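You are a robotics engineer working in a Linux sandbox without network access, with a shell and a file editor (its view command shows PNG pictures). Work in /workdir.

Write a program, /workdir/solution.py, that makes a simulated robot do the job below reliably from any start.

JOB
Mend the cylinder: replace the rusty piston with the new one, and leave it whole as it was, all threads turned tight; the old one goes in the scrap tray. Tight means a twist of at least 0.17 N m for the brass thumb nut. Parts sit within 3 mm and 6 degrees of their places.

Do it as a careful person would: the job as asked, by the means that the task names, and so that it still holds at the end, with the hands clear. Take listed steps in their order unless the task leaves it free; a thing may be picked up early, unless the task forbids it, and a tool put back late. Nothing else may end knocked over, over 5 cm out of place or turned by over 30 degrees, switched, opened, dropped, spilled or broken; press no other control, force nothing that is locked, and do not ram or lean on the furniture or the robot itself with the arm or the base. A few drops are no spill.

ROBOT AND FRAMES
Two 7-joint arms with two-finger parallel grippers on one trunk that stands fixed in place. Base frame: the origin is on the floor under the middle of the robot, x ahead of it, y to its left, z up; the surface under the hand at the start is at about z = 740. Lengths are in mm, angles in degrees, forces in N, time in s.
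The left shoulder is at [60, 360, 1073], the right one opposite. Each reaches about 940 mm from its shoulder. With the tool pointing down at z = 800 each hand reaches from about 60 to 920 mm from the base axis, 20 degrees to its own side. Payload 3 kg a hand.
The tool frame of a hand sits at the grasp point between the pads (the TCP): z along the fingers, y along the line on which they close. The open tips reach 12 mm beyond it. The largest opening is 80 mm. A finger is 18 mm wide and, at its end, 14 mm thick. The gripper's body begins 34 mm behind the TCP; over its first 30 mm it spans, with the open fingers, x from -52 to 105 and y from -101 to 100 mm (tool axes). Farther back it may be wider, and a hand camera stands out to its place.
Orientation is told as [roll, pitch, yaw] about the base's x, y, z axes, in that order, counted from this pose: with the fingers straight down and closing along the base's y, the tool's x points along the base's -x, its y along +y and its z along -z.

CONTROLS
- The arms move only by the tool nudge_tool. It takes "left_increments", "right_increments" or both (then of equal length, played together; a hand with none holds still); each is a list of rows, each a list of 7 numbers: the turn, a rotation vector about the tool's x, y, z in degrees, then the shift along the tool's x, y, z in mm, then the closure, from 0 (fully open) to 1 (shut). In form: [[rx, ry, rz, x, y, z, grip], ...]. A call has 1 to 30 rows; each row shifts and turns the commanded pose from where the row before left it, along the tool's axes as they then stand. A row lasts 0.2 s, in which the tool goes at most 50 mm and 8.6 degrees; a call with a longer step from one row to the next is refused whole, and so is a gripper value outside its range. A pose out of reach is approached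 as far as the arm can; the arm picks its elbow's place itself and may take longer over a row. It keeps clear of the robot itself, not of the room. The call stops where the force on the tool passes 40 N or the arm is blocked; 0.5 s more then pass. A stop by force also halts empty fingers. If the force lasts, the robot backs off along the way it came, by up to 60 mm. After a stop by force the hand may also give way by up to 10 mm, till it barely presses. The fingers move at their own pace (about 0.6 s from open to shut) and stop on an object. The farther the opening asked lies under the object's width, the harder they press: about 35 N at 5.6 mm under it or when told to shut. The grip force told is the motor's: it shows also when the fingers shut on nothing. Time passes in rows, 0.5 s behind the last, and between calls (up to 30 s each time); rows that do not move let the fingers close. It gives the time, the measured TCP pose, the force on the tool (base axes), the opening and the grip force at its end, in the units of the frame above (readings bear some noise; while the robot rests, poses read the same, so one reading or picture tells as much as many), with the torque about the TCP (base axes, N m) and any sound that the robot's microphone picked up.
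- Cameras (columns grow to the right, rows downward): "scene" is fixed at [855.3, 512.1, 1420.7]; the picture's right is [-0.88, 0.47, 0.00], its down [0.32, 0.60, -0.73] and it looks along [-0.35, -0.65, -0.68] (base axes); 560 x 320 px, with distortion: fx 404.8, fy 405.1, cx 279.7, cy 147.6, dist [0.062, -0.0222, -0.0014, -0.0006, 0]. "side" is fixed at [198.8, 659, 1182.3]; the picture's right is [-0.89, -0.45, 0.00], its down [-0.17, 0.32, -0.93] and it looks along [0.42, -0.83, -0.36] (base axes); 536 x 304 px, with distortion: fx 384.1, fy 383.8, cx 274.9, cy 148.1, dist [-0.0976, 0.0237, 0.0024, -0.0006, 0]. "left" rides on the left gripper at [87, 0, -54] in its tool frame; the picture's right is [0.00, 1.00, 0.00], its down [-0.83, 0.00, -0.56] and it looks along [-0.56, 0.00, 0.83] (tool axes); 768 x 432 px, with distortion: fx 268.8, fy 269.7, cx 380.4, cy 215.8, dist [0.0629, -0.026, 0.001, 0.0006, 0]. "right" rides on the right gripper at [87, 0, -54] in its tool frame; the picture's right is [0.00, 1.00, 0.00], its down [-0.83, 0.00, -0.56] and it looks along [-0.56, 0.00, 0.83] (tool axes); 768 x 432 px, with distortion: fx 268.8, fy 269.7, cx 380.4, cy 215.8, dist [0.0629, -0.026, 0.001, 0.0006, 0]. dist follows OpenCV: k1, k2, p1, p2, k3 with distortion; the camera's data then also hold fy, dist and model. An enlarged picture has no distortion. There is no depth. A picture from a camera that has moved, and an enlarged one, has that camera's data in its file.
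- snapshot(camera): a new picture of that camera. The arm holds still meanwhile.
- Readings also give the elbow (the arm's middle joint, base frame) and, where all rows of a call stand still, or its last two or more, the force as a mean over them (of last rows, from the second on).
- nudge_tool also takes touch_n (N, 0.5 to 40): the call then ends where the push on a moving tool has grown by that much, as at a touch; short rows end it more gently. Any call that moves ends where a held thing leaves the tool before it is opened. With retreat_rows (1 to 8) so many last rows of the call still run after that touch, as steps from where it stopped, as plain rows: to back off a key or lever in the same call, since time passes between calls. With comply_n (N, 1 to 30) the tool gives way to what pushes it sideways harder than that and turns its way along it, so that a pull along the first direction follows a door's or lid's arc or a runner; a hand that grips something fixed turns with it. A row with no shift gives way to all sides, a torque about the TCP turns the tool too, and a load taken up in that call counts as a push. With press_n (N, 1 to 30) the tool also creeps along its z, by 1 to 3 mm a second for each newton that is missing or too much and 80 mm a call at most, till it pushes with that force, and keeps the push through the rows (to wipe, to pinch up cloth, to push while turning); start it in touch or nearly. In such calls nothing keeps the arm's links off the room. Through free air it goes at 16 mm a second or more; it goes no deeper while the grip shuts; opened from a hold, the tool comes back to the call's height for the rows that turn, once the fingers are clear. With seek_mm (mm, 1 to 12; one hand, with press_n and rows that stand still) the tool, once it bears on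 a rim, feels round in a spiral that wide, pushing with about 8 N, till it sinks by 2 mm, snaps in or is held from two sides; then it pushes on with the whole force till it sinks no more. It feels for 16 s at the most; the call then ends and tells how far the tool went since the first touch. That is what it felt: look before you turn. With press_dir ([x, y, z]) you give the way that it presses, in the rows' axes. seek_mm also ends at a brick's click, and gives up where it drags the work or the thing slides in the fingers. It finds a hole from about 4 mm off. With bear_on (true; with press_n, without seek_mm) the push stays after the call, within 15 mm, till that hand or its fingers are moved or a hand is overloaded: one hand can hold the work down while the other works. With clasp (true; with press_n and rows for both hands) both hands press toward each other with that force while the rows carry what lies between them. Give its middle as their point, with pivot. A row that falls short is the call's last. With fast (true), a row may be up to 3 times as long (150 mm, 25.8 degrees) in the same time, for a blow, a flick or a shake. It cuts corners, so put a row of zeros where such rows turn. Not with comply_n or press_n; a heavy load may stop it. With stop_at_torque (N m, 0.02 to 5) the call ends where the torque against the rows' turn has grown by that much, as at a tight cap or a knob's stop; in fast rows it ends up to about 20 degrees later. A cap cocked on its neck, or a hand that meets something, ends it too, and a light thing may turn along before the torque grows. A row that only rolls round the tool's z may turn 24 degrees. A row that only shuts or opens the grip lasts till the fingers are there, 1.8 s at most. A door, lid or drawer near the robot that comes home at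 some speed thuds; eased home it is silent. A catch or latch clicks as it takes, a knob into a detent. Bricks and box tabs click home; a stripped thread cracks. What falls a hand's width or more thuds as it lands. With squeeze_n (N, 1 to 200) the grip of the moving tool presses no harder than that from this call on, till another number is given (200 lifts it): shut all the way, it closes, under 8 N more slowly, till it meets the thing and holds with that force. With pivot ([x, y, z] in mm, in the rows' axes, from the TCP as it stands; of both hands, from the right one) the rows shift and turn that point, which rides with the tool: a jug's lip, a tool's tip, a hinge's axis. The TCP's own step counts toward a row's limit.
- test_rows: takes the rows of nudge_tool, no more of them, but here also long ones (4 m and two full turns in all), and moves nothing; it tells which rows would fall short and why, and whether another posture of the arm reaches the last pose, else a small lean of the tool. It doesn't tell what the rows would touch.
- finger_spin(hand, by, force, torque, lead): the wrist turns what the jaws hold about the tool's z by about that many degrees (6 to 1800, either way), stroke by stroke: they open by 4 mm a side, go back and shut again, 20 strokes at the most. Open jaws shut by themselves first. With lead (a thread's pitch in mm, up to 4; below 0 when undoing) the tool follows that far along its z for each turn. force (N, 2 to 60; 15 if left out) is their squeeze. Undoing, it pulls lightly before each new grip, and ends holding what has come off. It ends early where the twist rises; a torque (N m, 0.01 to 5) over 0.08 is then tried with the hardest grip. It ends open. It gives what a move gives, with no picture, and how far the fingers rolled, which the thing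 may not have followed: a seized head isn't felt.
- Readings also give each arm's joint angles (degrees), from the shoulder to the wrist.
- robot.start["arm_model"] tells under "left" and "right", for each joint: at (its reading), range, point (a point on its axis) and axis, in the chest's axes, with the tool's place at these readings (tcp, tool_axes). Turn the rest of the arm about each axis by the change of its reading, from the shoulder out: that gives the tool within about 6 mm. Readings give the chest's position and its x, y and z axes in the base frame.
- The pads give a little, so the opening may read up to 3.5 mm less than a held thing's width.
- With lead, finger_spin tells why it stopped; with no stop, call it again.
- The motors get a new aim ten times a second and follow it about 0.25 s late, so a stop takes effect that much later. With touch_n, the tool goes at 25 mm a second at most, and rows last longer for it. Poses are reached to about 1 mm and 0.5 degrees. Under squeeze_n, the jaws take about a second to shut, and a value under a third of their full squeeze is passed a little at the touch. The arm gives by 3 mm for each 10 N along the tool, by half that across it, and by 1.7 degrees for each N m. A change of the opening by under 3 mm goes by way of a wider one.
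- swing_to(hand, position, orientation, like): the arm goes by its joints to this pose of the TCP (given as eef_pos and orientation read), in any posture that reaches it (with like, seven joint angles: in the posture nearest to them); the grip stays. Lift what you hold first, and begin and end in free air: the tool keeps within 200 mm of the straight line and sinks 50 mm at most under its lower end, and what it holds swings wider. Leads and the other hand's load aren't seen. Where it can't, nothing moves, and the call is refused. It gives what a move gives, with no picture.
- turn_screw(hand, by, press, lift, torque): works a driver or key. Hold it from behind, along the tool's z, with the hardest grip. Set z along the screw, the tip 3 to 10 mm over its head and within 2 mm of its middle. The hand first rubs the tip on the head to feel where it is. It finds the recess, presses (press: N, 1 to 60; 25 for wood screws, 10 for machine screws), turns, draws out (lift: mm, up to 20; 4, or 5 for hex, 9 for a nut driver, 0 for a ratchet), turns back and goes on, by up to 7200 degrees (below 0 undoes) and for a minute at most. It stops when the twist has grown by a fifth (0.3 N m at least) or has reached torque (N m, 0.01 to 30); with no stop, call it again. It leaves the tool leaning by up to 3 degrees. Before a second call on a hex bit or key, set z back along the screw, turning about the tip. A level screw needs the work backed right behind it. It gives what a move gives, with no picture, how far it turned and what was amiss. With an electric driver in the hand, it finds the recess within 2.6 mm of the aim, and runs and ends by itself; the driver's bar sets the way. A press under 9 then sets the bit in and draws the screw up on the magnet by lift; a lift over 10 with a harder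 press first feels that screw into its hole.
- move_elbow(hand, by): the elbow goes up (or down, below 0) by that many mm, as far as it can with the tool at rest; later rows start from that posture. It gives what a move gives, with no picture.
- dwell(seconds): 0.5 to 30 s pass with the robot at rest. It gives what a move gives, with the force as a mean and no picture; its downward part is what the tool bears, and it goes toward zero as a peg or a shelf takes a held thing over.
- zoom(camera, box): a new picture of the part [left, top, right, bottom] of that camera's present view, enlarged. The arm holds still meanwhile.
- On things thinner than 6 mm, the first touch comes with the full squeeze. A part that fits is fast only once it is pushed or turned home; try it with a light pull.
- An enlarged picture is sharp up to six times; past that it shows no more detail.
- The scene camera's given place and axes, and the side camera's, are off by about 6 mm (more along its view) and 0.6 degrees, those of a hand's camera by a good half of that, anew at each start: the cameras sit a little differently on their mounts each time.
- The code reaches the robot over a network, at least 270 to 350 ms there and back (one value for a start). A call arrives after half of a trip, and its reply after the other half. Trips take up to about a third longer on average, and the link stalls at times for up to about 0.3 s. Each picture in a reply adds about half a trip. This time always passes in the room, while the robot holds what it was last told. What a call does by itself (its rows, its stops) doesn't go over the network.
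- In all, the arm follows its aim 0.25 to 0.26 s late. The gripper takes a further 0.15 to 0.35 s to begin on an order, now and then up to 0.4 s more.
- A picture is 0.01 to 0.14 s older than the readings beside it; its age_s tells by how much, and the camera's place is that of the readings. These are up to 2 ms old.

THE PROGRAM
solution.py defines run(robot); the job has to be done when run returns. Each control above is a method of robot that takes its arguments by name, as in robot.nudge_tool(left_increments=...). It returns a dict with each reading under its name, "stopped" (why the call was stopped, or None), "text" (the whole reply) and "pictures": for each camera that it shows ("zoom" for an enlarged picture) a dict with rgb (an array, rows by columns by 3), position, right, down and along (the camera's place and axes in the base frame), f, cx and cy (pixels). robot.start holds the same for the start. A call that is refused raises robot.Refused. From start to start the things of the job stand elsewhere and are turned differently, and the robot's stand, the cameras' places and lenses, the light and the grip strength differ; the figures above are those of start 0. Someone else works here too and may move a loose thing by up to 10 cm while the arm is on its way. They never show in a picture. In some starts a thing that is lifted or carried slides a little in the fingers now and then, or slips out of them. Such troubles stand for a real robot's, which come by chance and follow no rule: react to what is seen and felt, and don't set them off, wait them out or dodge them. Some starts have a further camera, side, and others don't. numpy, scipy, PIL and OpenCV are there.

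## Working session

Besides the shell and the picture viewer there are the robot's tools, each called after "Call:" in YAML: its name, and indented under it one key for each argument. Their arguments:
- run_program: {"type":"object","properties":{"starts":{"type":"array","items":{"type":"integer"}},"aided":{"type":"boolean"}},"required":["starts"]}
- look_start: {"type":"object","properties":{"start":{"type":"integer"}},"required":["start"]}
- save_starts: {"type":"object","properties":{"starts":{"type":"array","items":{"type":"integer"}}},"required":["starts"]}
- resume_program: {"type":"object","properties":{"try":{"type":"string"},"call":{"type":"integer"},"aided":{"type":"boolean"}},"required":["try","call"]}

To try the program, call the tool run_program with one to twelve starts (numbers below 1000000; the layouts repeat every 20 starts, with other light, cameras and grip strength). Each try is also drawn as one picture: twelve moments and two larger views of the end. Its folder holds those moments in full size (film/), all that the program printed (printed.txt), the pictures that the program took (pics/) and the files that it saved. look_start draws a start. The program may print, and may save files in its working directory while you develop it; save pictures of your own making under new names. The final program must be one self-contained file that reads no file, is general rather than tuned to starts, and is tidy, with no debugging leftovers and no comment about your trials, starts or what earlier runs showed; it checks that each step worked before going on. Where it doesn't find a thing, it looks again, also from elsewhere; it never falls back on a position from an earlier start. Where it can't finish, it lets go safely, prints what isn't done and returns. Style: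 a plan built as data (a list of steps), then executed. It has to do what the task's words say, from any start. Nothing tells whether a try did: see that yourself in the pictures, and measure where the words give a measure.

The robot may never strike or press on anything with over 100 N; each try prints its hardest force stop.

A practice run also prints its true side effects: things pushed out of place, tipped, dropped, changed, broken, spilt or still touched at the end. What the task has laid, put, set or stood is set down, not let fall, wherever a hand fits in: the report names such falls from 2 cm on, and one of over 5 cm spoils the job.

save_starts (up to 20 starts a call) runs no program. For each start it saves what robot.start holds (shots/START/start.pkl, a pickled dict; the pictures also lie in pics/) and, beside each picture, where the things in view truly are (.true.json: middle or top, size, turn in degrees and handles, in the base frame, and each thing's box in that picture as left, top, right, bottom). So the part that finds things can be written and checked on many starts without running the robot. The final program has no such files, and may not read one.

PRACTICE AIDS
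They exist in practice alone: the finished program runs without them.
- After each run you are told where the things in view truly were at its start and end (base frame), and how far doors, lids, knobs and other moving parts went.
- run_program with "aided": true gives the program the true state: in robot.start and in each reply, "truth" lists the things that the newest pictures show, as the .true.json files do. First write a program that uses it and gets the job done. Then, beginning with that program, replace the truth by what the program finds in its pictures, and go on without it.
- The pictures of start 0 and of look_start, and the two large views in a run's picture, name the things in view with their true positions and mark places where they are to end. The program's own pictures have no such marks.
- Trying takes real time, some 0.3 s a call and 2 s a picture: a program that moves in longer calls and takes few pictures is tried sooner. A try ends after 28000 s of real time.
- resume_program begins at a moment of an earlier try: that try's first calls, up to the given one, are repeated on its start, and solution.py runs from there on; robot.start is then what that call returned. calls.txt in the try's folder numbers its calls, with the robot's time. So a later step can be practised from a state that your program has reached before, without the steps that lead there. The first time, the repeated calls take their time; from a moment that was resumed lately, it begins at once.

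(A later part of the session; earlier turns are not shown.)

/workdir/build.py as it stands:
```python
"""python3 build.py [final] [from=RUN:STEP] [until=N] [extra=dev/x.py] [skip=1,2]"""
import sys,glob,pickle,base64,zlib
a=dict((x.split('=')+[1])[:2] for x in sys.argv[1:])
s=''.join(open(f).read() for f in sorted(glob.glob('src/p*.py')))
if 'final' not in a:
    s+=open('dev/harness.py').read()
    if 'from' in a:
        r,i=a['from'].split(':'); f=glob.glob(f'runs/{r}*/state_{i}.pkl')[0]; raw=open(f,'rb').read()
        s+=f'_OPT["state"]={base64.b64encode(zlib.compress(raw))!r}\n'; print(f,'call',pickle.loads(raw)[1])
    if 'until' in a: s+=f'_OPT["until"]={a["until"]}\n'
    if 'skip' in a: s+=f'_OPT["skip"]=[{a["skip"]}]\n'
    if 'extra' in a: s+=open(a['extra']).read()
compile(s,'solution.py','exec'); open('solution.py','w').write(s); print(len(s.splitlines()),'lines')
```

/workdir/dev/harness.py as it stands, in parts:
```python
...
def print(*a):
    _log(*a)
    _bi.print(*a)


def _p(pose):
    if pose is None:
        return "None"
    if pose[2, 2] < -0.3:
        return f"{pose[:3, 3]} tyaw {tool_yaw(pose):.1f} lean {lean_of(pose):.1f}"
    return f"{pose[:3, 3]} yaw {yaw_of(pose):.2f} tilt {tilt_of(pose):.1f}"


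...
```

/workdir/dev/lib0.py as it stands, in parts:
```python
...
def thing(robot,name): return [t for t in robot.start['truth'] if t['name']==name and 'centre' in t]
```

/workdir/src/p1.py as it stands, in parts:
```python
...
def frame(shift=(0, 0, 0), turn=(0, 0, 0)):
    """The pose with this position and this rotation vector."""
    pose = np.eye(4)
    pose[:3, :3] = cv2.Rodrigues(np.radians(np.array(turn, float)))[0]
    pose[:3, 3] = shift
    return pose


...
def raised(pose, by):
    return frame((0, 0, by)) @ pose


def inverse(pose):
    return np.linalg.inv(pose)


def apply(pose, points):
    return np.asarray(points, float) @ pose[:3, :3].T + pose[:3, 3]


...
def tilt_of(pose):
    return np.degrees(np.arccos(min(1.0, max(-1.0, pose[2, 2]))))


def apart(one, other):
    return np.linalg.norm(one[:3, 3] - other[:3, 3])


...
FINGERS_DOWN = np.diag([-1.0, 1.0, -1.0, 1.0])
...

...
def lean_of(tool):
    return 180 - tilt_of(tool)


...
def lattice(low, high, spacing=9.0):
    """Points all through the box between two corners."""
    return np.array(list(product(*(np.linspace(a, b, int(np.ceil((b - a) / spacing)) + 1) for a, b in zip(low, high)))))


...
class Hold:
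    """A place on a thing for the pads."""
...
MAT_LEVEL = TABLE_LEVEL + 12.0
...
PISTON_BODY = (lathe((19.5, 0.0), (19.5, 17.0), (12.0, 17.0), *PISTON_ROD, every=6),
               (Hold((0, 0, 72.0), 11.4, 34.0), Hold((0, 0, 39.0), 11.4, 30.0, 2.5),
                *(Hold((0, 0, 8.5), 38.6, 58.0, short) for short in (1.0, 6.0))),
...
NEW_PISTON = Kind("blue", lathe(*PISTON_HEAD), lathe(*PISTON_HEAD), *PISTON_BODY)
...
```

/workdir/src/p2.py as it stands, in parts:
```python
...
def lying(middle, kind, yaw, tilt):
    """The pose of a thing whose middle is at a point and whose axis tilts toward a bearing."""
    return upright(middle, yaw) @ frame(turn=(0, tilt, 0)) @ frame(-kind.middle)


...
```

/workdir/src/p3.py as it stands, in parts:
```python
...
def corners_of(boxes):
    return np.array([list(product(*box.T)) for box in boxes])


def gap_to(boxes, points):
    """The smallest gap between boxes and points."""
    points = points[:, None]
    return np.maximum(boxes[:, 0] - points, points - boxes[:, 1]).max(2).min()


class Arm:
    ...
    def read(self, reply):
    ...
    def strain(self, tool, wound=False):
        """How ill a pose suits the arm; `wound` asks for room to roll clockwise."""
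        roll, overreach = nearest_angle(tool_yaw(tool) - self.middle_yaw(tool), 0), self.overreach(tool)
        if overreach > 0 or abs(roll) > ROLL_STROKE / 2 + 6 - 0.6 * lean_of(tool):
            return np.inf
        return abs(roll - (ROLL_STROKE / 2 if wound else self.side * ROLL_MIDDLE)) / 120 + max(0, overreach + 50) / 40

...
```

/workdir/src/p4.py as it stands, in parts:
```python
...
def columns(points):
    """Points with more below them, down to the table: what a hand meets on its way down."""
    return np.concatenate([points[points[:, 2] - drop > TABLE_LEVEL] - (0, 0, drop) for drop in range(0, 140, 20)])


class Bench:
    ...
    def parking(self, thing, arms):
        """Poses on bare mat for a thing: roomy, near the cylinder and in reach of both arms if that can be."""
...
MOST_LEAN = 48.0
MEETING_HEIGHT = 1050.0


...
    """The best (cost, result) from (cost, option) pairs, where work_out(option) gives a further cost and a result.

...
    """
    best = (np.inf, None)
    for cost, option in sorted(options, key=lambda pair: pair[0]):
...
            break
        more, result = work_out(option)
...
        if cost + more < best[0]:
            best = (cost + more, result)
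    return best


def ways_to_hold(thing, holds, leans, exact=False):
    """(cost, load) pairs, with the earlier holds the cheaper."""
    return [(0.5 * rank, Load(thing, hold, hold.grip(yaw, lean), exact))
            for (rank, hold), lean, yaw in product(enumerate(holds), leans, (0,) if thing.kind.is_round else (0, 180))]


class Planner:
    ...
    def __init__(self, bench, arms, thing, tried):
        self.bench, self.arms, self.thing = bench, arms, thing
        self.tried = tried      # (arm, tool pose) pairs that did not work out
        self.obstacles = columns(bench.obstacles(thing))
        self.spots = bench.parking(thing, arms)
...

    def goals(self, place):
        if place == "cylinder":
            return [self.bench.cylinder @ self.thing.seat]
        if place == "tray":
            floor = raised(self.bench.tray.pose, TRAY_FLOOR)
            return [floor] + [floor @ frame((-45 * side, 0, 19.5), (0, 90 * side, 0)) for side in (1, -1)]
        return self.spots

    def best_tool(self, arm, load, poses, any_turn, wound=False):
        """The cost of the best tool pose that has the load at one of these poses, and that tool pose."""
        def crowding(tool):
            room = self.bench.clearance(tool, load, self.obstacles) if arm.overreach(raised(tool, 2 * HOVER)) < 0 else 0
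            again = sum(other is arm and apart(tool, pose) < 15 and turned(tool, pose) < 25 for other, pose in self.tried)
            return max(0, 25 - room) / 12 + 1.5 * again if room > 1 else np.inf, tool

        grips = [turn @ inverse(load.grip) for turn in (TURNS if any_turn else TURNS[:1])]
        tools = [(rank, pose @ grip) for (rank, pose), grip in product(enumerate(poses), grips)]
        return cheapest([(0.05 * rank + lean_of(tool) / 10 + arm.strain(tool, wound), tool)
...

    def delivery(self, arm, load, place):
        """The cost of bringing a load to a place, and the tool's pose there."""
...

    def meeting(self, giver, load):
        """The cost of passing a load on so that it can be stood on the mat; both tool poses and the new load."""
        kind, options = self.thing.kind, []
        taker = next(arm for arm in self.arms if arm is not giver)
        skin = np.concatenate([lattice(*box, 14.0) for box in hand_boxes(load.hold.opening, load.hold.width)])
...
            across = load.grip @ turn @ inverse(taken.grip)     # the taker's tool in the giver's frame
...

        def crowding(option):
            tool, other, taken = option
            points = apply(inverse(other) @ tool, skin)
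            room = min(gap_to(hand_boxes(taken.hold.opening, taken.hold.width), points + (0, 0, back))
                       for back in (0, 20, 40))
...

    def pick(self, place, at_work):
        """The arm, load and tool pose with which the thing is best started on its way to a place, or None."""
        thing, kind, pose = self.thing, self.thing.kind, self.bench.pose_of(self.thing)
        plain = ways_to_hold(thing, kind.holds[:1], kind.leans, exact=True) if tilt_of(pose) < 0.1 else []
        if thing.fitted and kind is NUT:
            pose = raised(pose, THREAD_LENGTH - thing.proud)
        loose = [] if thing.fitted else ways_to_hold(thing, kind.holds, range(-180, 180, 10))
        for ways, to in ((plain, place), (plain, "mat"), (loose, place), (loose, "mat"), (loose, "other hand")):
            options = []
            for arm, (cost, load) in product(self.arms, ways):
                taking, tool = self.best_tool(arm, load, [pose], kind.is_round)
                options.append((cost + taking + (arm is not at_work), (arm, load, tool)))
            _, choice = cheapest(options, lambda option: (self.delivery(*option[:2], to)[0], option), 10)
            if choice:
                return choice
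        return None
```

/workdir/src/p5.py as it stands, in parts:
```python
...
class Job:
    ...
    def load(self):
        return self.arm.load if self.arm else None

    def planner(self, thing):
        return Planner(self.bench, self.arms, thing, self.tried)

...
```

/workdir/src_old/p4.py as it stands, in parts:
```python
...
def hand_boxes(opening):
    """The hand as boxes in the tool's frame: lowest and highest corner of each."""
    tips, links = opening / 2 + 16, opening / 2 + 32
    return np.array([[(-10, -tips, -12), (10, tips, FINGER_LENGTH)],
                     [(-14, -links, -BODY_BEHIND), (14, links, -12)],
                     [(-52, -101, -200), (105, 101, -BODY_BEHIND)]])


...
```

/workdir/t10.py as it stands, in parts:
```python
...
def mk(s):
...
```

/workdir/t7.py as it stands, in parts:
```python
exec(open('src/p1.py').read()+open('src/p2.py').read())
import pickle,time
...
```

```bash
cd /workdir; cat > ed.py <<'E'
def sub(f,a,b):
    s=open(f).read(); assert s.count(a)==1,(f,a[:80],s.count(a)); open(f,'w').write(s.replace(a,b))
E
python3 - <<'E'
from ed import sub
sub('src/p1.py','Hold((0, 0, 33.0), 11.4, 30.0, 2.0)','Hold((0, 0, 39.0), 11.4, 30.0, 2.5)')
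f='src/p4.py'
sub(f,'''def cheapest(options, work_out):
    """The best (cost, result) from (cost, option) pairs, where work_out(option) gives a further cost and a result."""
    best = (np.inf, None)
    for cost, option in sorted(options, key=lambda pair: pair[0]):
        if cost >= best[0]:
            break
        more, result = work_out(option)
        if cost + more < best[0]:
''','''def cheapest(options, work_out, enough):
    """The best (cost, result) from (cost, option) pairs, where work_out(option) gives a further cost and a result.

    The search ends once `enough` options have proved possible.
    """
    best = (np.inf, None)
    for cost, option in sorted(options, key=lambda pair: pair[0]):
        if cost >= best[0] or enough == 0:
            break
        more, result = work_out(option)
        enough -= bool(np.isfinite(more))
        if cost + more < best[0]:
''')
sub(f,'''for rank, tool in tools if lean_of(tool) < MOST_LEAN], crowding)''','''for rank, tool in tools if lean_of(tool) < MOST_LEAN], crowding, 30)''')
s=open(f).read()
i=s.index('    def meeting(self'); j=s.index('    def pick(self')
s=s[:i]+'''    def meeting(self, giver, load):
        """The cost of passing a load on so that it can be stood on the mat; both tool poses and the new load."""
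        kind, options = self.thing.kind, []
        taker = next(arm for arm in self.arms if arm is not giver)
        skin = np.concatenate([lattice(*box, 14.0) for box in hand_boxes(load.hold.opening, load.hold.width)])
        spot = raised(min(self.spots, key=lambda spot: abs(spot[1, 3])), MEETING_HEIGHT - MAT_LEVEL)
        if taker not in self.takings:
            self.takings[taker] = [(cost + self.delivery(taker, taken, "mat")[0], taken)
                                   for cost, taken in ways_to_hold(self.thing, kind.holds, kind.leans)]
        for (cost, taken), turn in product(self.takings[taker], TURNS if kind.is_round else TURNS[:1]):
            across = load.grip @ turn @ inverse(taken.grip)     # the taker's tool in the giver's frame
            if cost < np.inf and tilt_of(across) > 60:
                tools = spot @ frame(turn=(giver.side * tilt_of(across) / 2, 0, 0)) @ TURNS @ FINGERS_DOWN
                skews = np.linalg.norm(tools[:, :3, :3] @ across[:3, 2] - tools[:, :3, 2] * (1, -1, 1), axis=1)
                options += [(cost + 3 * skew + giver.strain(tool) + taker.strain(tool @ across), (tool, tool @ across, taken))
                            for tool, skew in zip(tools, skews) if skew < 0.25]

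        def crowding(option):
            tool, other, taken = option
            points = apply(inverse(other) @ tool, skin)
            room = min(gap_to(hand_boxes(taken.hold.opening, taken.hold.width), points + (0, 0, back))
                       for back in (0, 20, 40))
            return max(0, 20 - room) / 6 if room > 2 else np.inf, option
        return cheapest(options, crowding, 30)

'''+s[j:]
open(f,'w').write(s)
sub(f,'''        self.spots = bench.parking(thing, arms)
''','''        self.spots = bench.parking(thing, arms)
        self.takings = {}       # for each arm, the (cost, load) pairs with which it could take the thing over
''')
sub(f,'''(self.delivery(*option[:2], to)[0], option))''','''(self.delivery(*option[:2], to)[0], option), 10)''')
sub('src/p1.py','TURNS = [frame(turn=(0, 0, yaw)) for yaw in range(0, 360, 15)]','TURNS = np.array([frame(turn=(0, 0, yaw)) for yaw in range(0, 360, 15)])')
E
python3 build.py; python3 t10.py | grep -A1 -E "==|False|None" | cut -c1-250
```

```text
1722 lines
== 0
first nut mat 0.4s ('left', '[524.64  75.33 869.08] tyaw -55.0 lean 0.0', 'hold (0, 0, 9.25) short 5.75 exact True grip turn [0. 0. 0.]')
--
new piston cylinder 2.7s None
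new piston cylinder 18.9s ('right', '[ 560.   -100.03  772.5 ] tyaw 90.0 lean 2.0', 'hold (0, 0, 8.5) short 1.0 exact False grip turn [  0. 100.   0.]')
      other hand 1.4 ('[ 660.   30. 1050.] tyaw 90.0 lean 50.0', array([ 0.  ,  0.77, -0.64]), '[ 660.     79.41 1090.17] tyaw 75.0 lean 50.0', array([-0.  , -0.77, -0.64]), 'hold (0, 0, 72.0) short 0.0 exact False grip turn [0. 0. 0.]')
new piston cylinder 2.8s None
rusty piston tray 1.0s ('right', '[ 531.04 -116.72  775.95] tyaw 30.0 lean 22.0', 'hold (0, 0, 8.5) short 6.0 exact False grip turn [  0. 120.   0.]')
      tray 5.76 [ 630.07 -255.45  780.7 ] tyaw 93.0 lean 30.0
cover cylinder 7.7s ('left', '[667. -50. 773.] tyaw 0.0 lean 0.0', 'hold (-27, 0, 13.0) short 8.0 exact False grip turn [  -0. -180.   -0.]')
      other hand 1.54 ('[ 640.  -30. 1050.] yaw 150.00 tilt 90.0', array([ 0., -1., -0.]), '[ 593.23  -46.   1077.  ] yaw -150.00 tilt 90.0', array([0., 1., 0.]), 'hold (27, 0, 13.0) short 8.0 exact False grip turn [  0.   0. 180.]')
cover cylinder 0.1s ('left', '[640. -50. 773.] tyaw 0.0 lean 0.0', 'hold (0, 0, 13.0) short 8.0 exact True grip turn [0. 0. 0.]')
--
first nut cylinder 7.8s ('left', '[500.   210.   766.25] tyaw -45.0 lean 0.0', 'hold (0, 0, 9.25) short 8.5 exact False grip turn [  -0. -180.   -0.]')
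      other hand 3.69 ('[ 660.  -10. 1050.] yaw 105.00 tilt 90.0', array([ 0., -1., -0.]), '[ 660.    -24.25 1050.  ] yaw 165.00 tilt 90.0', array([ 0.,  1., -0.]), 'hold (0, 0, 9.25) short 5.75 exact False grip turn [0. 0. 0.]')
first nut cylinder 14.5s ('left', '[498.15 209.33 769.8 ] tyaw 20.0 lean 20.0', 'hold (0, 0, 9.25) short 5.75 exact False grip turn [  0. 110.   0.]')
      other hand 4.1 ('[ 660.  -10. 1050.] tyaw -90.0 lean 55.0', array([ 0.  , -0.82, -0.57]), '[ 660.    -19.42 1050.  ] tyaw -0.0 lean 55.0', array([ 0.  ,  0.82, -0.57]), 'hold (0, 0, 9.25) short 5.75 exact False grip turn [0. 0. 0.]')
first nut cylinder 0.3s ('left', '[500. 210. 767.] tyaw -45.0 lean 0.0', 'hold (0, 0, 9.25) short 5.75 exact True grip turn [0. 0. 0.]')
--
second nut cylinder 10.1s ('left', '[ 500.   -150.    766.25] tyaw -45.0 lean 0.0', 'hold (0, 0, 9.25) short 8.5 exact False grip turn [  -0. -180.   -0.]')
      other hand 3.69 ('[ 660.  -30. 1050.] yaw 105.00 tilt 90.0', array([ 0., -1., -0.]), '[ 660.    -44.25 1050.  ] yaw 165.00 tilt 90.0', array([ 0.,  1., -0.]), 'hold (0, 0, 9.25) short 5.75 exact False grip turn [0. 0. 0.]')
second nut cylinder 0.3s ('left', '[ 500. -150.  767.] tyaw -45.0 lean 0.0', 'hold (0, 0, 9.25) short 5.75 exact True grip turn [0. 0. 0.]')
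--
== 1
first nut mat 0.4s ('left', '[646.4   49.88 869.08] tyaw -35.0 lean 0.0', 'hold (0, 0, 9.25) short 5.75 exact True grip turn [0. 0. 0.]')
--
== 15
first nut mat 0.6s ('left', '[520.6   81.19 869.08] tyaw -34.0 lean 0.0', 'hold (0, 0, 9.25) short 5.75 exact True grip turn [0. 0. 0.]')
--
new piston cylinder 17.3s ('left', '[716.87 163.   760.92] tyaw 0.0 lean 8.0', 'hold (0, 0, 8.5) short 1.0 exact False grip turn [ 0. 70.  0.]')
      other hand 3.94 ('[ 420.  -30. 1050.] tyaw -90.0 lean 35.0', array([ 0.  , -0.57, -0.82]), '[ 420.   -67.  1101.2] tyaw 90.0 lean 35.0', array([ 0.  ,  0.57, -0.82]), 'hold (0, 0, 72.0) short 0.0 exact False grip turn [0. 0. 0.]')
cover cylinder 0.1s ('left', '[600. 230. 773.] tyaw 0.0 lean 0.0', 'hold (0, 0, 13.0) short 8.0 exact True grip turn [0. 0. 0.]')
--
== 19
first nut mat 0.4s ('left', '[530.48 -98.2  869.08] tyaw -67.0 lean 0.0', 'hold (0, 0, 9.25) short 5.75 exact True grip turn [0. 0. 0.]')
--
new piston cylinder 31.8s ('left', '[718.7  -40.   760.88] tyaw 0.0 lean 18.0', 'hold (0, 0, 8.5) short 1.0 exact False grip turn [ 0. 80.  0.]')
      other hand 2.2 ('[ 640.  -10. 1050.] tyaw -90.0 lean 40.0', array([ 0.  , -0.64, -0.77]), '[ 640.    -51.46 1097.88] tyaw -90.0 lean 40.0', array([ 0.  ,  0.64, -0.77]), 'hold (0, 0, 72.0) short 0.0 exact False grip turn [0. 0. 0.]')
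cover cylinder 0.1s ('left', '[520. 130. 773.] tyaw 0.0 lean 0.0', 'hold (0, 0, 13.0) short 8.0 exact True grip turn [0. 0. 0.]')
```

```bash
cd /workdir; python3 - <<'E'
from ed import sub
sub('src/p4.py','''raised(min(self.spots, key=lambda spot: abs(spot[1, 3])), MEETING_HEIGHT - MAT_LEVEL)''','''raised(min(self.spots, key=lambda spot: apart(spot, frame(MEETING))), MEETING[2] - MAT_LEVEL)''')
sub('src/p4.py','MEETING_HEIGHT = 1050.0','MEETING = (480.0, 0.0, 1050.0)     # the hands meet at this height, over bare mat near this point')
E
python3 build.py; cat > t11.py <<'E'
from t10 import *
job=mk(0); b=job.bench; T=b.things; p=T['new piston']
for n in ('first nut','second nut','cover','rusty piston'):
    T[n].fitted=False; T[n].pose=job.planner(T[n]).goals('tray' if 'rusty' in n else 'mat')[0]; print(n,T[n].pose[:3,3])
p.pose=lying((560,-100,752+19.5),NEW_PISTON,0,98)
pl=job.planner(p)
for c,load in ways_to_hold(p,p.kind.holds,(-100,-90,90,100,110)):
  for turn in TURNS[[0,12]]:
    tool=p.pose@turn@inverse(load.grip)
    if lean_of(tool)>30: continue
    boxes=hand_boxes(load.hold.opening); skin=apply(tool@load.grip,p.kind.skin)
    print(load.hold.centre,load.hold.short,_p(tool),'low',apply(tool,corners_of(boxes))[...,2].min().round(1),'own',gap_to(boxes,apply(inverse(tool),columns(skin))).round(1),'obs',gap_to(boxes,apply(inverse(tool),pl.obstacles)).round(1),[round(a.strain(tool),1) for a in job.arms])
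E
python3 t11.py
```

```text
1722 lines
first nut [500. 210. 752.]
second nut [ 500. -150.  752.]
cover [640. -50. 752.]
rusty piston [ 628. -216.  756.]Traceback (most recent call last):
  File "/workdir/t11.py", line 12, in <module>
    print(load.hold.centre,load.hold.short,_p(tool),'low',apply(tool,corners_of(boxes))[...,2].min().round(1),'own',gap_to(boxes,apply(inverse(tool),columns(skin))).round(1),'obs',gap_to(boxes,apply(inverse(tool),pl.obstacles)).round(1),[round(a.strain(tool),1) for a in job.arms])
                                           ^^
NameError: name '_p' is not defined. Did you mean: 'np'?
```

```bash
cd /workdir; python3 build.py
```

```text
1722 lines
```

Call:
run_program:
  starts: [35,39,26,27,25,32]
  aided: true

```text
start 35: the program ran to its end; ended at 631 s after 259 calls; force stops 0; side effects: none; picture: runs/012_start35/film.png
truly, at the start (base frame, mm): demonstration cylinder middle [529.0, 38.0, 805.0], turned -79.0 degrees; new piston middle [751.0, 163.0, 778.0], turned 22.0 degrees; cylinder cover middle [529.0, 38.0, 841.0], turned -79.0 degrees; brass thumb nut middle [520.0, 82.0, 855.0], turned -79.0 degrees; brass thumb nut middle [537.0, -5.0, 855.0], turned -79.0 degrees; rusty piston middle [529.0, 38.0, 833.0], turned -79.0 degrees; scrap tray top [588.0, -235.0, 756.0], turned 88.0 degrees; scrap tray middle [588.0, -235.0, 767.0], turned -92.0 degrees; cylinder service board middle [535.0, 16.0, 746.0], turned -92.0 degrees
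truly, at the end (base frame, mm): demonstration cylinder middle [529.0, 39.0, 805.0], turned -79.0 degrees; new piston middle [740.0, 120.0, 753.0], turned 53.0 degrees; cylinder cover middle [561.0, 229.0, 765.0], turned -15.0 degrees; brass thumb nut middle [441.0, -131.0, 759.0], turned -50.0 degrees; brass thumb nut middle [441.0, 190.0, 759.0], turned -25.0 degrees; rusty piston middle [587.0, -234.0, 803.0], turned -124.0 degrees; scrap tray top [588.0, -235.0, 756.0], turned 88.0 degrees; yellow light sensor middle [494.0, 668.0, 749.0], turned -15.0 degrees
Setback while trying to fit the new piston: the new piston slipped out of the fingers.
Setback while trying to fit the new piston: no hand can get at the new piston.
Setback while trying to fit the new piston: no hand can get at the new piston.
Setback while trying to fit the new piston: no hand can get at the new piston.
Setback while trying to fit the new piston: no hand can get at the new piston.
Setback while trying to fit the new piston: no hand can get at the new piston.
Setback while trying to fit the new piston: no hand can get at the new piston.
Setback while trying to fit the new piston: no hand can get at the new piston.
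Not done from fit the new piston

start 39: the program ran to its end; ended at 1013 s after 395 calls; force stops 0; side effects: none; picture: runs/012_start39/film.png
truly, at the start (base frame, mm): demonstration cylinder middle [514.0, -139.0, 805.0], turned -112.0 degrees; new piston middle [753.0, -40.0, 778.0], turned -121.0 degrees; cylinder cover middle [514.0, -139.0, 841.0], turned -112.0 degrees; brass thumb nut middle [531.0, -98.0, 855.0], turned -112.0 degrees; brass thumb nut middle [498.0, -180.0, 855.0], turned -112.0 degrees; rusty piston middle [514.0, -139.0, 833.0], turned -112.0 degrees; scrap tray top [603.0, -332.0, 756.0], turned 92.0 degrees; scrap tray middle [603.0, -332.0, 767.0], turned -88.0 degrees; cylinder service board middle [535.0, -84.0, 746.0], turned -88.0 degrees; cylinder leaflet middle [875.0, -131.0, 873.0], turned -84.0 degrees
truly, at the end (base frame, mm): demonstration cylinder middle [514.0, -138.0, 805.0], turned -112.0 degrees; new piston middle [514.0, -138.0, 833.0], turned -123.0 degrees; cylinder cover middle [515.0, -139.0, 841.0], turned -112.0 degrees; brass thumb nut middle [530.0, -98.0, 855.0], turned -64.0 degrees; brass thumb nut middle [497.0, -179.0, 855.0], turned 50.0 degrees; rusty piston middle [599.0, -327.0, 803.0], turned -134.0 degrees; scrap tray top [603.0, -332.0, 756.0], turned 92.0 degrees
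Setback while trying to screw on the first nut: the first nut slipped out of the fingers.
FINISHED at call 395

start 26: the program ran to its end; ended at 753 s after 330 calls; force stops 1, the hardest at 40 N; side effects: none; picture: runs/012_start26/film.png
truly, at the start (base frame, mm): demonstration cylinder middle [541.0, 241.0, 805.0], turned -99.0 degrees; new piston middle [598.0, 386.0, 799.0], turned -10.0 degrees; cylinder cover middle [541.0, 241.0, 841.0], turned -99.0 degrees; brass thumb nut middle [548.0, 284.0, 855.0], turned -99.0 degrees; brass thumb nut middle [534.0, 197.0, 855.0], turned -99.0 degrees; rusty piston middle [541.0, 241.0, 833.0], turned -99.0 degrees; scrap tray top [565.0, -82.0, 756.0], turned 92.0 degrees; cylinder service board middle [495.0, 165.0, 746.0], turned -88.0 degrees; scrap tray middle [565.0, -82.0, 767.0], turned -88.0 degrees; cylinder leaflet middle [813.0, 34.0, 873.0], turned -91.0 degrees
truly, at the end (base frame, mm): demonstration cylinder middle [541.0, 240.0, 805.0], turned -99.0 degrees; new piston middle [540.0, 240.0, 833.0], turned -34.0 degrees; cylinder cover middle [540.0, 240.0, 841.0], turned -99.0 degrees; brass thumb nut middle [548.0, 284.0, 855.0], turned 24.0 degrees; brass thumb nut middle [534.0, 197.0, 855.0], turned -1.0 degrees; rusty piston middle [563.0, -83.0, 803.0], turned -134.0 degrees; scrap tray top [565.0, -82.0, 756.0], turned 92.0 degrees
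FINISHED at call 330

start 27: the program ran to its end; ended at 777 s after 330 calls; force stops 0; side effects: none; picture: runs/012_start27/film.png
truly, at the start (base frame, mm): demonstration cylinder middle [549.0, 111.0, 805.0], turned -137.0 degrees; new piston middle [742.0, 182.0, 799.0], turned -107.0 degrees; cylinder cover middle [549.0, 111.0, 841.0], turned -137.0 degrees; brass thumb nut middle [582.0, 141.0, 855.0], turned -137.0 degrees; brass thumb nut middle [517.0, 82.0, 855.0], turned -137.0 degrees; rusty piston middle [549.0, 111.0, 833.0], turned -137.0 degrees; scrap tray top [649.0, -158.0, 756.0], turned 91.0 degrees; scrap tray middle [649.0, -158.0, 767.0], turned -89.0 degrees; cylinder service board middle [586.0, 92.0, 746.0], turned -89.0 degrees
truly, at the end (base frame, mm): demonstration cylinder middle [549.0, 112.0, 805.0], turned -137.0 degrees; new piston middle [549.0, 112.0, 833.0], turned -109.0 degrees; cylinder cover middle [549.0, 112.0, 841.0], turned -137.0 degrees; brass thumb nut middle [581.0, 142.0, 855.0], turned -31.0 degrees; brass thumb nut middle [517.0, 82.0, 855.0], turned -36.0 degrees; rusty piston middle [648.0, -154.0, 803.0], turned -166.0 degrees; scrap tray top [649.0, -158.0, 756.0], turned 91.0 degrees
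FINISHED at call 330

start 25: the program ran to its end; ended at 398 s after 158 calls; force stops 0; side effects: none; picture: runs/012_start25/film.png
truly, at the start (base frame, mm): demonstration cylinder middle [545.0, 12.0, 805.0], turned -59.0 degrees; new piston middle [702.0, -30.0, 799.0], turned 45.0 degrees; cylinder cover middle [545.0, 12.0, 841.0], turned -59.0 degrees; brass thumb nut middle [522.0, 50.0, 855.0], turned -59.0 degrees; brass thumb nut middle [567.0, -26.0, 855.0], turned -59.0 degrees; rusty piston middle [545.0, 12.0, 833.0], turned -59.0 degrees; scrap tray top [622.0, -273.0, 756.0], turned 91.0 degrees; scrap tray middle [622.0, -273.0, 767.0], turned -89.0 degrees; cylinder service board middle [556.0, -24.0, 746.0], turned -89.0 degrees
truly, at the end (base frame, mm): demonstration cylinder middle [545.0, 12.0, 805.0], turned -59.0 degrees; new piston middle [702.0, -30.0, 799.0], turned 45.0 degrees; cylinder cover middle [545.0, 12.0, 841.0], turned -59.0 degrees; brass thumb nut middle [522.0, 50.0, 855.0], turned -59.0 degrees; brass thumb nut middle [513.0, -29.0, 775.0], turned 143.0 degrees; rusty piston middle [544.0, 12.0, 833.0], turned -59.0 degrees; scrap tray top [622.0, -273.0, 756.0], turned 91.0 degrees; yellow light sensor middle [494.0, 669.0, 749.0], turned -15.0 degrees
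Setback while trying to take off the first nut: the first nut slipped out of the fingers.
Setback while trying to take off the first nut: no hand can get at the first nut.
Setback while trying to take off the first nut: no hand can get at the first nut.
Setback while trying to take off the first nut: no hand can get at the first nut.
Setback while trying to take off the first nut: no hand can get at the first nut.
Setback while trying to take off the first nut: no hand can get at the first nut.
Setback while trying to take off the first nut: no hand can get at the first nut.
Setback while trying to take off the first nut: no hand can get at the first nut.
Not done from take off the first nut

start 32: the program ran to its end; ended at 943 s after 409 calls; force stops 0; side effects: none; picture: runs/012_start32/film.png
truly, at the start (base frame, mm): demonstration cylinder middle [681.0, 80.0, 805.0], turned -88.0 degrees; new piston middle [631.0, 254.0, 799.0], turned -146.0 degrees; cylinder cover middle [681.0, 80.0, 841.0], turned -88.0 degrees; brass thumb nut middle [680.0, 124.0, 855.0], turned -88.0 degrees; brass thumb nut middle [683.0, 36.0, 855.0], turned -88.0 degrees; rusty piston middle [681.0, 80.0, 833.0], turned -88.0 degrees; scrap tray top [724.0, -125.0, 756.0], turned 92.0 degrees; scrap tray middle [724.0, -125.0, 767.0], turned -88.0 degrees; cylinder service board middle [657.0, 123.0, 746.0], turned -88.0 degrees
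truly, at the end (base frame, mm): demonstration cylinder middle [681.0, 80.0, 805.0], turned -88.0 degrees; new piston middle [682.0, 80.0, 833.0], turned -174.0 degrees; cylinder cover middle [682.0, 80.0, 841.0], turned -88.0 degrees; brass thumb nut middle [680.0, 124.0, 855.0], turned -11.0 degrees; brass thumb nut middle [683.0, 36.0, 855.0], turned 75.0 degrees; rusty piston middle [726.0, -122.0, 803.0], turned -118.0 degrees; scrap tray top [724.0, -125.0, 756.0], turned 92.0 degrees
Setback while trying to take off the first nut: the first nut slipped out of the fingers.
Setback while trying to screw on the second nut: the second nut slipped out of the fingers.
FINISHED at call 409
```

```bash
cd /workdir; awk '/^STEP 7/{f=1} f' runs/012_start35/log.txt | cut -c1-220 | head -60; echo ======; awk '/^STEP 7/{f=1} /^STEP 8/{f=0} f' runs/012_start39/log.txt | cut -c1-220 | head -75
```

```text
STEP 7 at call 161: fit the new piston
  #162 t396.0 r n9  p[433.0, -42.3, 1009.7] o[-0.4, 0.1, 40.2] F[0.7, 0.0, 0.1] Tz-0.02 op33.5 j7 -1.0
  #163 snapshot {'camera': 'right'}
     fit_plate: 80.0 [528.91  38.31 752.  ] yaw 101.55 tilt 0.0 d [-0.31 -0.16] 0.11 
     take_in: first nut [441. 190. 752.]; second nut [ 441. -131.  752.]; scrap tray [ 589. -234.  752.]; rusty piston [ 588. -234.  758.]; new piston [710. 170. 757.] 
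     pick: new piston -> cylinder: left [716.89 167.49 766.38] tyaw -3.2 lean 15.1 hold (0, 0, 8.5) short 6.0 exact False grip turn [ 0. 70.  0.] (11.1s)
  #164 t411.4 r n15  p[351.8, -479.6, 1099.4] o[0.5, 0.1, 0.0] F[-0.3, -1.0, 0.7] Tz-0.01 op33.5 j7 -13.4
  #165 t412.6 l n1  p[350.7, 477.7, 1099.1] o[0.1, 0.0, -0.3] F[-0.25, 0.22, -0.21] Tz0.01 op57.7 j7 6.1
  #166 t417.6 l n21  p[717.3, 166.6, 821.2] o[13.6, -6.8, -4.0] F[1.1, 0.3, -0.3] Tz0.02 op57.7 j7 17.2
  #167 zoom {'camera': 'left', 'box': [273, 156, 429, 287]}
     fit_outline: blue n1 [709.99 169.26 756.83] yaw -9.10 tilt 63.8 miss 0.52 d [-0.17 -0.78  0.  ] 
  #168 t421.1 l n11 {'touch_n': 6.0} p[716.5, 167.9, 766.9] o[13.5, -6.8, -4.0] F[0.1, -1.2, -0.1] Tz0.0 op57.7 j7 16.7
  #169 t422.1 l n1 {'touch_n': 6.0} p[717.1, 167.2, 766.4] o[13.6, -6.8, -4.0] F[0.3, -0.2, 0.1] Tz0.02 op57.7 j7 16.8
  #170 t424.0 l n1 {'squeeze_n': 200.0} p[717.1, 167.3, 766.4] o[13.6, -6.8, -4.0] F[0.07, -0.03, -0.17] Tz-0.01 op38.4 j7 16.8
  #171 t425.3 l n2 {'touch_n': 9.0} p[716.8, 167.4, 771.3] o[13.6, -6.7, -4.0] F[-0.3, -0.3, -0.8] Tz0.02 op38.4 j7 16.7
  #172 t434.9 l n21  p[715.9, 167.7, 985.4] o[13.4, -7.0, -4.2] F[-1.0, 0.7, 0.5] Tz-0.02 op0.1 j7 16.1 STOP stopped in row 9 (left hand): the held thing left the tool
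Setback while trying to fit the new piston: the new piston slipped out of the fingers.
  #173 t436.3 l n1  p[715.9, 167.7, 985.6] o[13.4, -7.0, -4.2] F[0.28, 0.01, -0.01] Tz-0.01 op10.1 j7 16.1
  #174 t437.3 l n1  p[715.8, 167.8, 990.3] o[13.4, -7.0, -4.2] F[0.1, -0.2, 0.7] Tz-0.01 op10.1 j7 16.0
  #175 t439.9 l n9  p[425.6, 106.3, 1008.8] o[0.0, 0.0, -34.6] F[0.1, -0.9, -0.1] Tz0.0 op10.1 j7 5.1
  #176 snapshot {'camera': 'left'}
     TRUTH new piston (740.0, 120.0, 753.0) 101 53.0
     fit_plate: 80.0 [528.55  38.07 752.  ] yaw 101.30 tilt 0.0 d [-0.68 -0.4 ] -0.14 
     take_in: first nut [441. 190. 752.]; second nut [ 441. -131.  752.]; cover [561. 229. 752.]; scrap tray [ 589. -234.  752.]; rusty piston [ 588. -234.  758.] 
  #177 t442.8 l n8  p[639.4, 277.1, 1010.1] o[-0.1, -0.1, -56.2] F[-0.1, 0.3, 0.4] Tz0.06 op10.1 j7 -54.0
  #178 snapshot {'camera': 'left'}
     candidates: new piston  
  #179 t446.3 l n11  p[596.7, 118.6, 1010.8] o[0.4, 0.0, 23.9] F[0.1, -0.6, -0.5] Tz0.03 op10.1 j7 41.9
  #180 snapshot {'camera': 'left'}
     candidates: new piston [719. 150. 760.] 
  #181 t449.9 l n12  p[678.8, 245.8, 941.0] o[-0.1, -0.1, -68.1] F[-0.2, -0.3, -0.1] Tz0.01 op10.1 j7 -66.3
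  #182 zoom {'camera': 'left', 'box': [296, 160, 463, 301]}
  #183 t453.0 l n9  p[631.7, 178.4, 910.7] o[0.0, -0.2, -17.4] F[0.0, -1.0, 0.0] Tz0.0 op10.1 j7 -12.0
  #184 zoom {'camera': 'left', 'box': [282, 161, 470, 317]}
  #185 t455.7 l n7  p[636.5, 97.0, 908.6] o[0.1, -0.2, 32.3] F[0.6, 0.3, 0.6] Tz0.01 op10.1 j7 40.8
  #186 zoom {'camera': 'left', 'box': [285, 168, 471, 322]}
     fit_outline: blue n3 [717.62 151.26 754.57] yaw 0.00 tilt 0.0 miss 1.59 d [-1.29  0.81  1.57] 
     measure: blue n3 [714.09 157.98 762.45] yaw -56.81 tilt 100.1 axis [ 0.54 -0.82 -0.18] (6.6s)
     settle: new piston fitted False proud 0.0 [714.09 157.98 762.45] yaw -56.81 tilt 100.1 
     pick: new piston -> cylinder: None (1.4s)
Setback while trying to fit the new piston: no hand can get at the new piston.
  #187 t466.8 l n9  p[428.3, 109.2, 1011.0] o[0.0, -0.4, -34.6] F[-1.1, -0.1, -0.4] Tz0.03 op10.1 j7 9.2
  #188 snapshot {'camera': 'left'}
     fit_plate: 80.0 [528.58  38.2  752.  ] yaw 101.29 tilt 0.0 d [-0.65 -0.27] -0.14 
     take_in: first nut [441. 190. 752.]; second nut [ 441. -131.  752.]; cover [561. 229. 752.]; scrap tray [ 589. -234.  752.]; rusty piston [ 588. -234.  758.]; new piston [714. 158. 762.]? 
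  #189 t469.7 l n8  p[643.6, 260.3, 1007.8] o[-0.3, 0.3, -57.4] F[0.3, 0.1, 0.0] Tz-0.05 op10.1 j7 -58.8
  #190 snapshot {'camera': 'left'}
     candidates: new piston  
  #191 t473.2 l n11  p[602.3, 109.8, 1010.3] o[0.0, -0.3, 23.4] F[0.3, -0.4, 0.2] Tz-0.04 op10.1 j7 32.8
  #192 snapshot {'camera': 'left'}
     candidates: new piston [719. 150. 761.] 
  #193 t476.9 l n12  p[678.9, 245.5, 941.8] o[-0.2, -0.3, -68.0] F[0.3, -0.7, -0.1] Tz0.03 op10.1 j7 -72.3
  #194 zoom {'camera': 'left', 'box': [296, 159, 462, 300]}
  #195 t479.9 l n9  p[632.0, 176.1, 909.3] o[0.0, 0.1, -17.6] F[-0.6, 0.3, 0.1] Tz0.05 op10.1 j7 -18.6
  #196 zoom {'camera': 'left', 'box': [284, 161, 473, 319]}
  #197 t482.5 l n7  p[635.9, 98.2, 910.7] o[0.2, -0.1, 32.4] F[0.1, -0.4, -0.6] Tz0.03 op10.1 j7 33.7
  #198 zoom {'camera': 'left', 'box': [283, 167, 469, 320]}
     fit_outline: blue n3 [718.04 150.67 753.45] yaw 0.00 tilt 0.0 miss 1.30 d [-0.81  0.11  0.61] 
     measure: blue n3 [714.07 158.05 762.24] yaw -56.80 tilt 100.0 axis [ 0.54 -0.82 -0.17] (6.2s)
     settle: new piston fitted False proud 0.0 [714.07 158.05 762.24] yaw -56.80 tilt 100.0 
======
STEP 7 at call 146: fit the new piston
  #147 t398.9 r n8  p[400.0, -194.5, 1009.2] o[-0.2, -0.2, 25.8] F[-0.6, -0.2, 0.9] Tz-0.01 op33.7 j7 -18.0
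  #148 snapshot {'camera': 'right'}
     fit_plate: 80.0 [ 514.31 -138.92  752.  ] yaw 68.01 tilt 0.0 d [ 0.11 -0.03] 0.02 
     take_in: first nut [580.  30. 752.]; second nut [481.  31. 752.]; cover [520. 150. 752.]; scrap tray [ 598. -327.  752.]; rusty piston [ 599. -327.  756.]; new piston [710. -43. 757.] 
     pick: new piston -> cylinder: right [718.2  -42.13 760.48] tyaw 4.3 lean 10.5 hold (0, 0, 8.5) short 1.0 exact False grip turn [ 0. 80.  0.] (20.1s)
  #149 t421.3 r n1  p[400.2, -194.2, 1009.5] o[0.2, -0.1, 25.7] F[0.28, -0.06, -0.21] Tz0.0 op57.5 j7 -18.1
  #150 t425.7 r n17  p[720.7, -41.4, 817.0] o[-0.2, -10.7, 4.2] F[-0.3, 0.8, 0.9] Tz0.0 op57.5 j7 46.0
  #151 zoom {'camera': 'right', 'box': [299, 149, 462, 296]}
     fit_outline: blue n1 [710.82 -42.1  756.53] yaw 4.25 tilt 69.5 miss 0.63 d [0.39 0.61 0.  ] 
  #152 t429.9 r n12 {'touch_n': 6.0} p[717.5, -40.9, 761.1] o[0.2, -10.2, 4.1] F[-0.3, 0.3, -0.8] Tz0.01 op57.5 j7 47.1
  #153 t431.0 r n1 {'touch_n': 6.0} p[718.1, -41.5, 761.0] o[-0.1, -10.4, 4.5] F[-1.0, 1.6, 0.7] Tz0.03 op57.5 j7 47.0
  #154 t433.0 r n1 {'squeeze_n': 200.0} p[718.3, -41.6, 760.9] o[-0.1, -10.4, 4.5] F[-0.14, 0.25, 0.06] Tz0.02 op38.1 j7 47.0
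  #155 t434.4 r n2 {'touch_n': 9.0} p[718.2, -41.0, 766.2] o[-0.1, -10.4, 4.5] F[0.1, -0.3, -2.0] Tz-0.02 op38.1 j7 46.8
  #156 t445.2 r n20  p[439.7, -180.1, 1179.3] o[-0.2, -0.3, 89.9] F[-0.6, -0.8, -1.6] Tz-0.01 op38.1 j7 -83.5
  #157 t447.1 l n1  p[348.2, 480.3, 1098.2] o[-0.1, 0.0, 0.2] F[-0.07, -0.09, -0.06] Tz0.0 op34.1 j7 -12.0
  #158 t451.6 l n18  p[440.0, 201.2, 1227.8] o[0.0, -40.0, -90.0] F[-0.4, 0.4, 0.9] Tz0.01 op34.1 j7 -81.7
  #159 t455.2 r n13  p[438.4, -10.5, 1049.5] o[0.1, -40.0, 90.0] F[-0.4, -0.7, -1.1] Tz-0.05 op38.1 j7 -100.7
  #160 t457.2 l n5  p[439.1, 60.5, 1130.8] o[-0.1, -39.8, -89.9] F[0.5, -0.3, -1.4] Tz0.03 op34.1 j7 -83.2
  #161 t459.9 l n9 {'touch_n': 6.0} p[437.2, 32.0, 1098.9] o[0.0, -39.9, -90.0] F[0.3, -0.3, 0.1] Tz0.0 op34.1 j7 -86.2
  #162 t461.1 l n1 {'touch_n': 6.0} p[438.1, 31.2, 1097.6] o[-0.4, -40.3, -89.7] F[0.1, -0.9, -0.2] Tz0.03 op34.1 j7 -86.8
  #163 t462.6 l n1 {'squeeze_n': 200.0} p[438.8, 31.4, 1097.7] o[-0.4, -40.3, -89.6] F[1.64, 0.17, -0.06] Tz0.04 op11.4 j7 -86.8
  #164 t464.1 r n1  p[439.1, -10.4, 1049.8] o[-0.1, -39.8, 90.1] F[-1.55, -0.42, -0.41] Tz0.02 op57.8 j7 -100.5
  #165 t465.2 r n1  p[439.1, -10.4, 1049.8] o[-0.1, -39.8, 90.1] F[0.08, 0.03, -0.24] Tz-0.01 op57.8 j7 -100.5
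  #166 t469.0 r n14  p[441.1, -180.2, 1180.7] o[0.3, 0.0, 89.6] F[-0.4, -0.5, 0.3] Tz0.01 op57.8 j7 -82.4
  #167 t472.7 l n14  p[439.2, 202.3, 1227.7] o[0.2, 0.2, -90.1] F[0.5, 0.5, -0.8] Tz0.02 op11.4 j7 -64.5
  #168 t476.5 r n14  p[352.9, -480.3, 1099.1] o[0.2, -0.1, 0.5] F[-0.1, -0.2, -0.7] Tz0.0 op57.8 j7 -41.8
  #169 t481.8 l n20  p[440.6, -272.5, 879.6] o[0.1, -0.3, -75.2] F[-0.8, -0.2, -1.9] Tz0.01 op11.4 j7 -12.2
     carry: [ 440. -270.  752.] yaw -75.00 tilt 0.0 
  #170 t484.8 l n11 {'touch_n': 4.0} p[439.4, -270.2, 838.8] o[-0.2, 0.3, -74.7] F[-0.1, 0.4, -0.7] Tz-0.01 op11.4 j7 -11.6
  #171 t487.9 l n22 {'touch_n': 3.0} p[439.7, -270.6, 826.3] o[-0.2, 0.3, -74.7] F[-0.3, -0.2, 0.1] Tz-0.01 op11.4 j7 -11.5 STOP stopped in row 11 (left hand): TOUCH
  #172 t489.5 l n1  p[439.6, -270.6, 826.3] o[-0.2, 0.3, -74.7] F[-0.06, 0.14, -0.15] Tz0.0 op34.5 j7 -11.5
  #173 t491.1 l n3  p[440.0, -269.7, 880.8] o[-0.2, 0.3, -74.7] F[0.2, 0.2, -0.7] Tz-0.03 op34.5 j7 -11.8
  #174 t493.8 l n9  p[430.7, -46.0, 1008.6] o[-0.2, -0.2, -47.8] F[0.3, -0.8, -0.1] Tz0.0 op34.5 j7 0.0
  #175 snapshot {'camera': 'left'}
     TRUTH new piston (439.0, -269.0, 799.0) 0 -41.0
     fit_plate: 80.0 [ 513.23 -138.29  752.  ] yaw 67.99 tilt 0.0 d [-0.97  0.6 ] -0.00 
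     take_in: first nut [580.  30. 752.]; second nut [481.  31. 752.]; cover [520. 150. 752.]; scrap tray [ 599. -334.  752.]; rusty piston [ 599. -327.  756.]; new piston [ 439. -270.  754.]? 
  #176 t497.2 l n7  p[458.1, -148.4, 1009.7] o[0.1, 0.2, -99.0] F[0.7, -0.3, -0.3] Tz0.0 op34.5 j7 -43.8
  #177 snapshot {'camera': 'left'}
     candidates: new piston  
  #178 t501.1 l n11  p[322.7, -229.3, 1010.0] o[-0.1, -0.1, -18.7] F[0.6, -0.2, 0.7] Tz0.02 op34.5 j7 48.5
  #179 snapshot {'camera': 'left'}
     candidates: new piston [ 438. -269.  761.] 
  #180 t505.3 l n12  p[454.3, -222.0, 910.7] o[-0.1, -0.1, -109.4] F[1.8, 0.1, 0.3] Tz-0.03 op34.5 j7 -46.8
  #181 zoom {'camera': 'left', 'box': [276, 109, 483, 293]}
  #182 t508.2 l n7  p[412.6, -224.4, 910.8] o[0.1, -0.1, -58.6] F[0.0, 0.6, -0.1] Tz0.01 op34.5 j7 3.9
  #183 zoom {'camera': 'left', 'box': [274, 111, 480, 294]}
  #184 t511.3 l n7  p[388.1, -261.0, 910.3] o[0.0, 0.1, -9.2] F[-0.5, -0.1, 0.5] Tz-0.02 op34.5 j7 52.4
  #185 zoom {'camera': 'left', 'box': [276, 111, 483, 294]}
     fit_outline: blue n3 [ 438.44 -268.7   753.58] yaw 0.00 tilt 0.0 miss 0.26 d [ 0.04 -0.04  0.71] 
     measure: blue n3 [ 438.44 -268.7   753.58] yaw 0.00 tilt 0.0 axis [0. 0. 1.] 
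     settle: new piston fitted False proud 0.0 [ 438.44 -268.7   752.  ] yaw 0.00 tilt 0.0 
     pick: new piston -> cylinder: left [ 438.44 -268.7   824.  ] tyaw 15.0 lean 0.0 hold (0, 0, 72.0) short 0.0 exact True grip turn [0. 0. 0.] 
  #186 t514.7 l n6  p[439.0, -268.9, 878.6] o[0.2, 0.1, 14.8] F[0.1, 0.4, -0.6] Tz0.03 op34.5 j7 71.4
  #187 zoom {'camera': 'left', 'box': [324, 120, 435, 234]}
     fit_outline: blue n1 [ 439.24 -268.57  752.  ] yaw 0.00 tilt 0.0 miss 0.20 d [0.8  0.12 0.  ] 
  #188 t518.6 l n12 {'touch_n': 6.0} p[440.5, -268.8, 823.5] o[-0.2, -0.2, 14.8] F[0.3, -0.4, -0.6] Tz0.04 op34.5 j7 71.3
  #189 t519.8 l n1 {'touch_n': 6.0} p[438.6, -269.2, 824.9] o[0.2, 0.0, 15.3] F[0.8, 0.1, 0.1] Tz-0.01 op34.5 j7 71.8
  #190 t520.9 l n1 {'touch_n': 6.0} p[439.3, -268.3, 824.2] o[-0.1, -0.1, 15.0] F[-0.8, 0.0, 0.8] Tz0.0 op34.5 j7 71.4
  #191 t522.3 l n1 {'squeeze_n': 200.0} p[439.3, -268.3, 823.8] o[0.0, -0.1, 15.0] F[0.04, -0.26, 0.01] Tz0.0 op11.6 j7 71.5
  #192 t523.6 l n2 {'touch_n': 9.0} p[439.4, -268.0, 829.7] o[0.0, -0.1, 15.0] F[0.5, 0.0, -0.7] Tz-0.01 op11.6 j7 71.5
  #193 zoom {'camera': 'left', 'box': [306, 147, 453, 295]}
     TRUTH new piston (439.0, -268.0, 805.0) 0 -41.0
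     fit_outline: blue n1 [ 438.79 -268.03  758.3 ] yaw 15.05 tilt 0.0 miss 0.10 d [-0.24 -0.28  0.46] 
     see_grip: [ 0.56 -0.21 71.34] vs grip [ 0.25  0.   71.8 ] turn [0.  0.2 0. ] 
  #194 t528.8 l n17  p[514.2, -139.6, 969.0] o[0.0, -0.1, -66.8] F[0.4, 0.3, -1.5] Tz-0.03 op11.6 j7 -16.9
     carry: [ 514.2 -138.9  786. ] yaw -67.01 tilt 0.0 
  #195 zoom {'camera': 'left', 'box': [223, 0, 548, 297]}
     TRUTH new piston (514.0, -139.0, 944.0) 0 -123.0
     fit_plate: 80.0 [ 513.78 -138.61  752.  ] yaw 68.10 tilt 0.0 d [-0.42  0.28] 0.11 
  #196 zoom {'camera': 'left', 'box': [305, 147, 453, 295]}
     fit_outline: blue n1 [ 514.12 -139.92  897.08] yaw -66.72 tilt 0.1 miss 0.17 d [ 0.26 -0.31 -0.43] 
     see_grip: [ 0.17 -0.09 71.77] vs grip [ 0.25  0.   71.8 ] turn [-0.   -0.07 -0.  ] 
  #197 t533.6 l n12 {'touch_n': 6.0} p[513.9, -138.7, 910.5] o[0.0, -0.1, -67.3] F[-0.1, -0.3, -0.5] Tz0.03 op11.6 j7 -17.8
```

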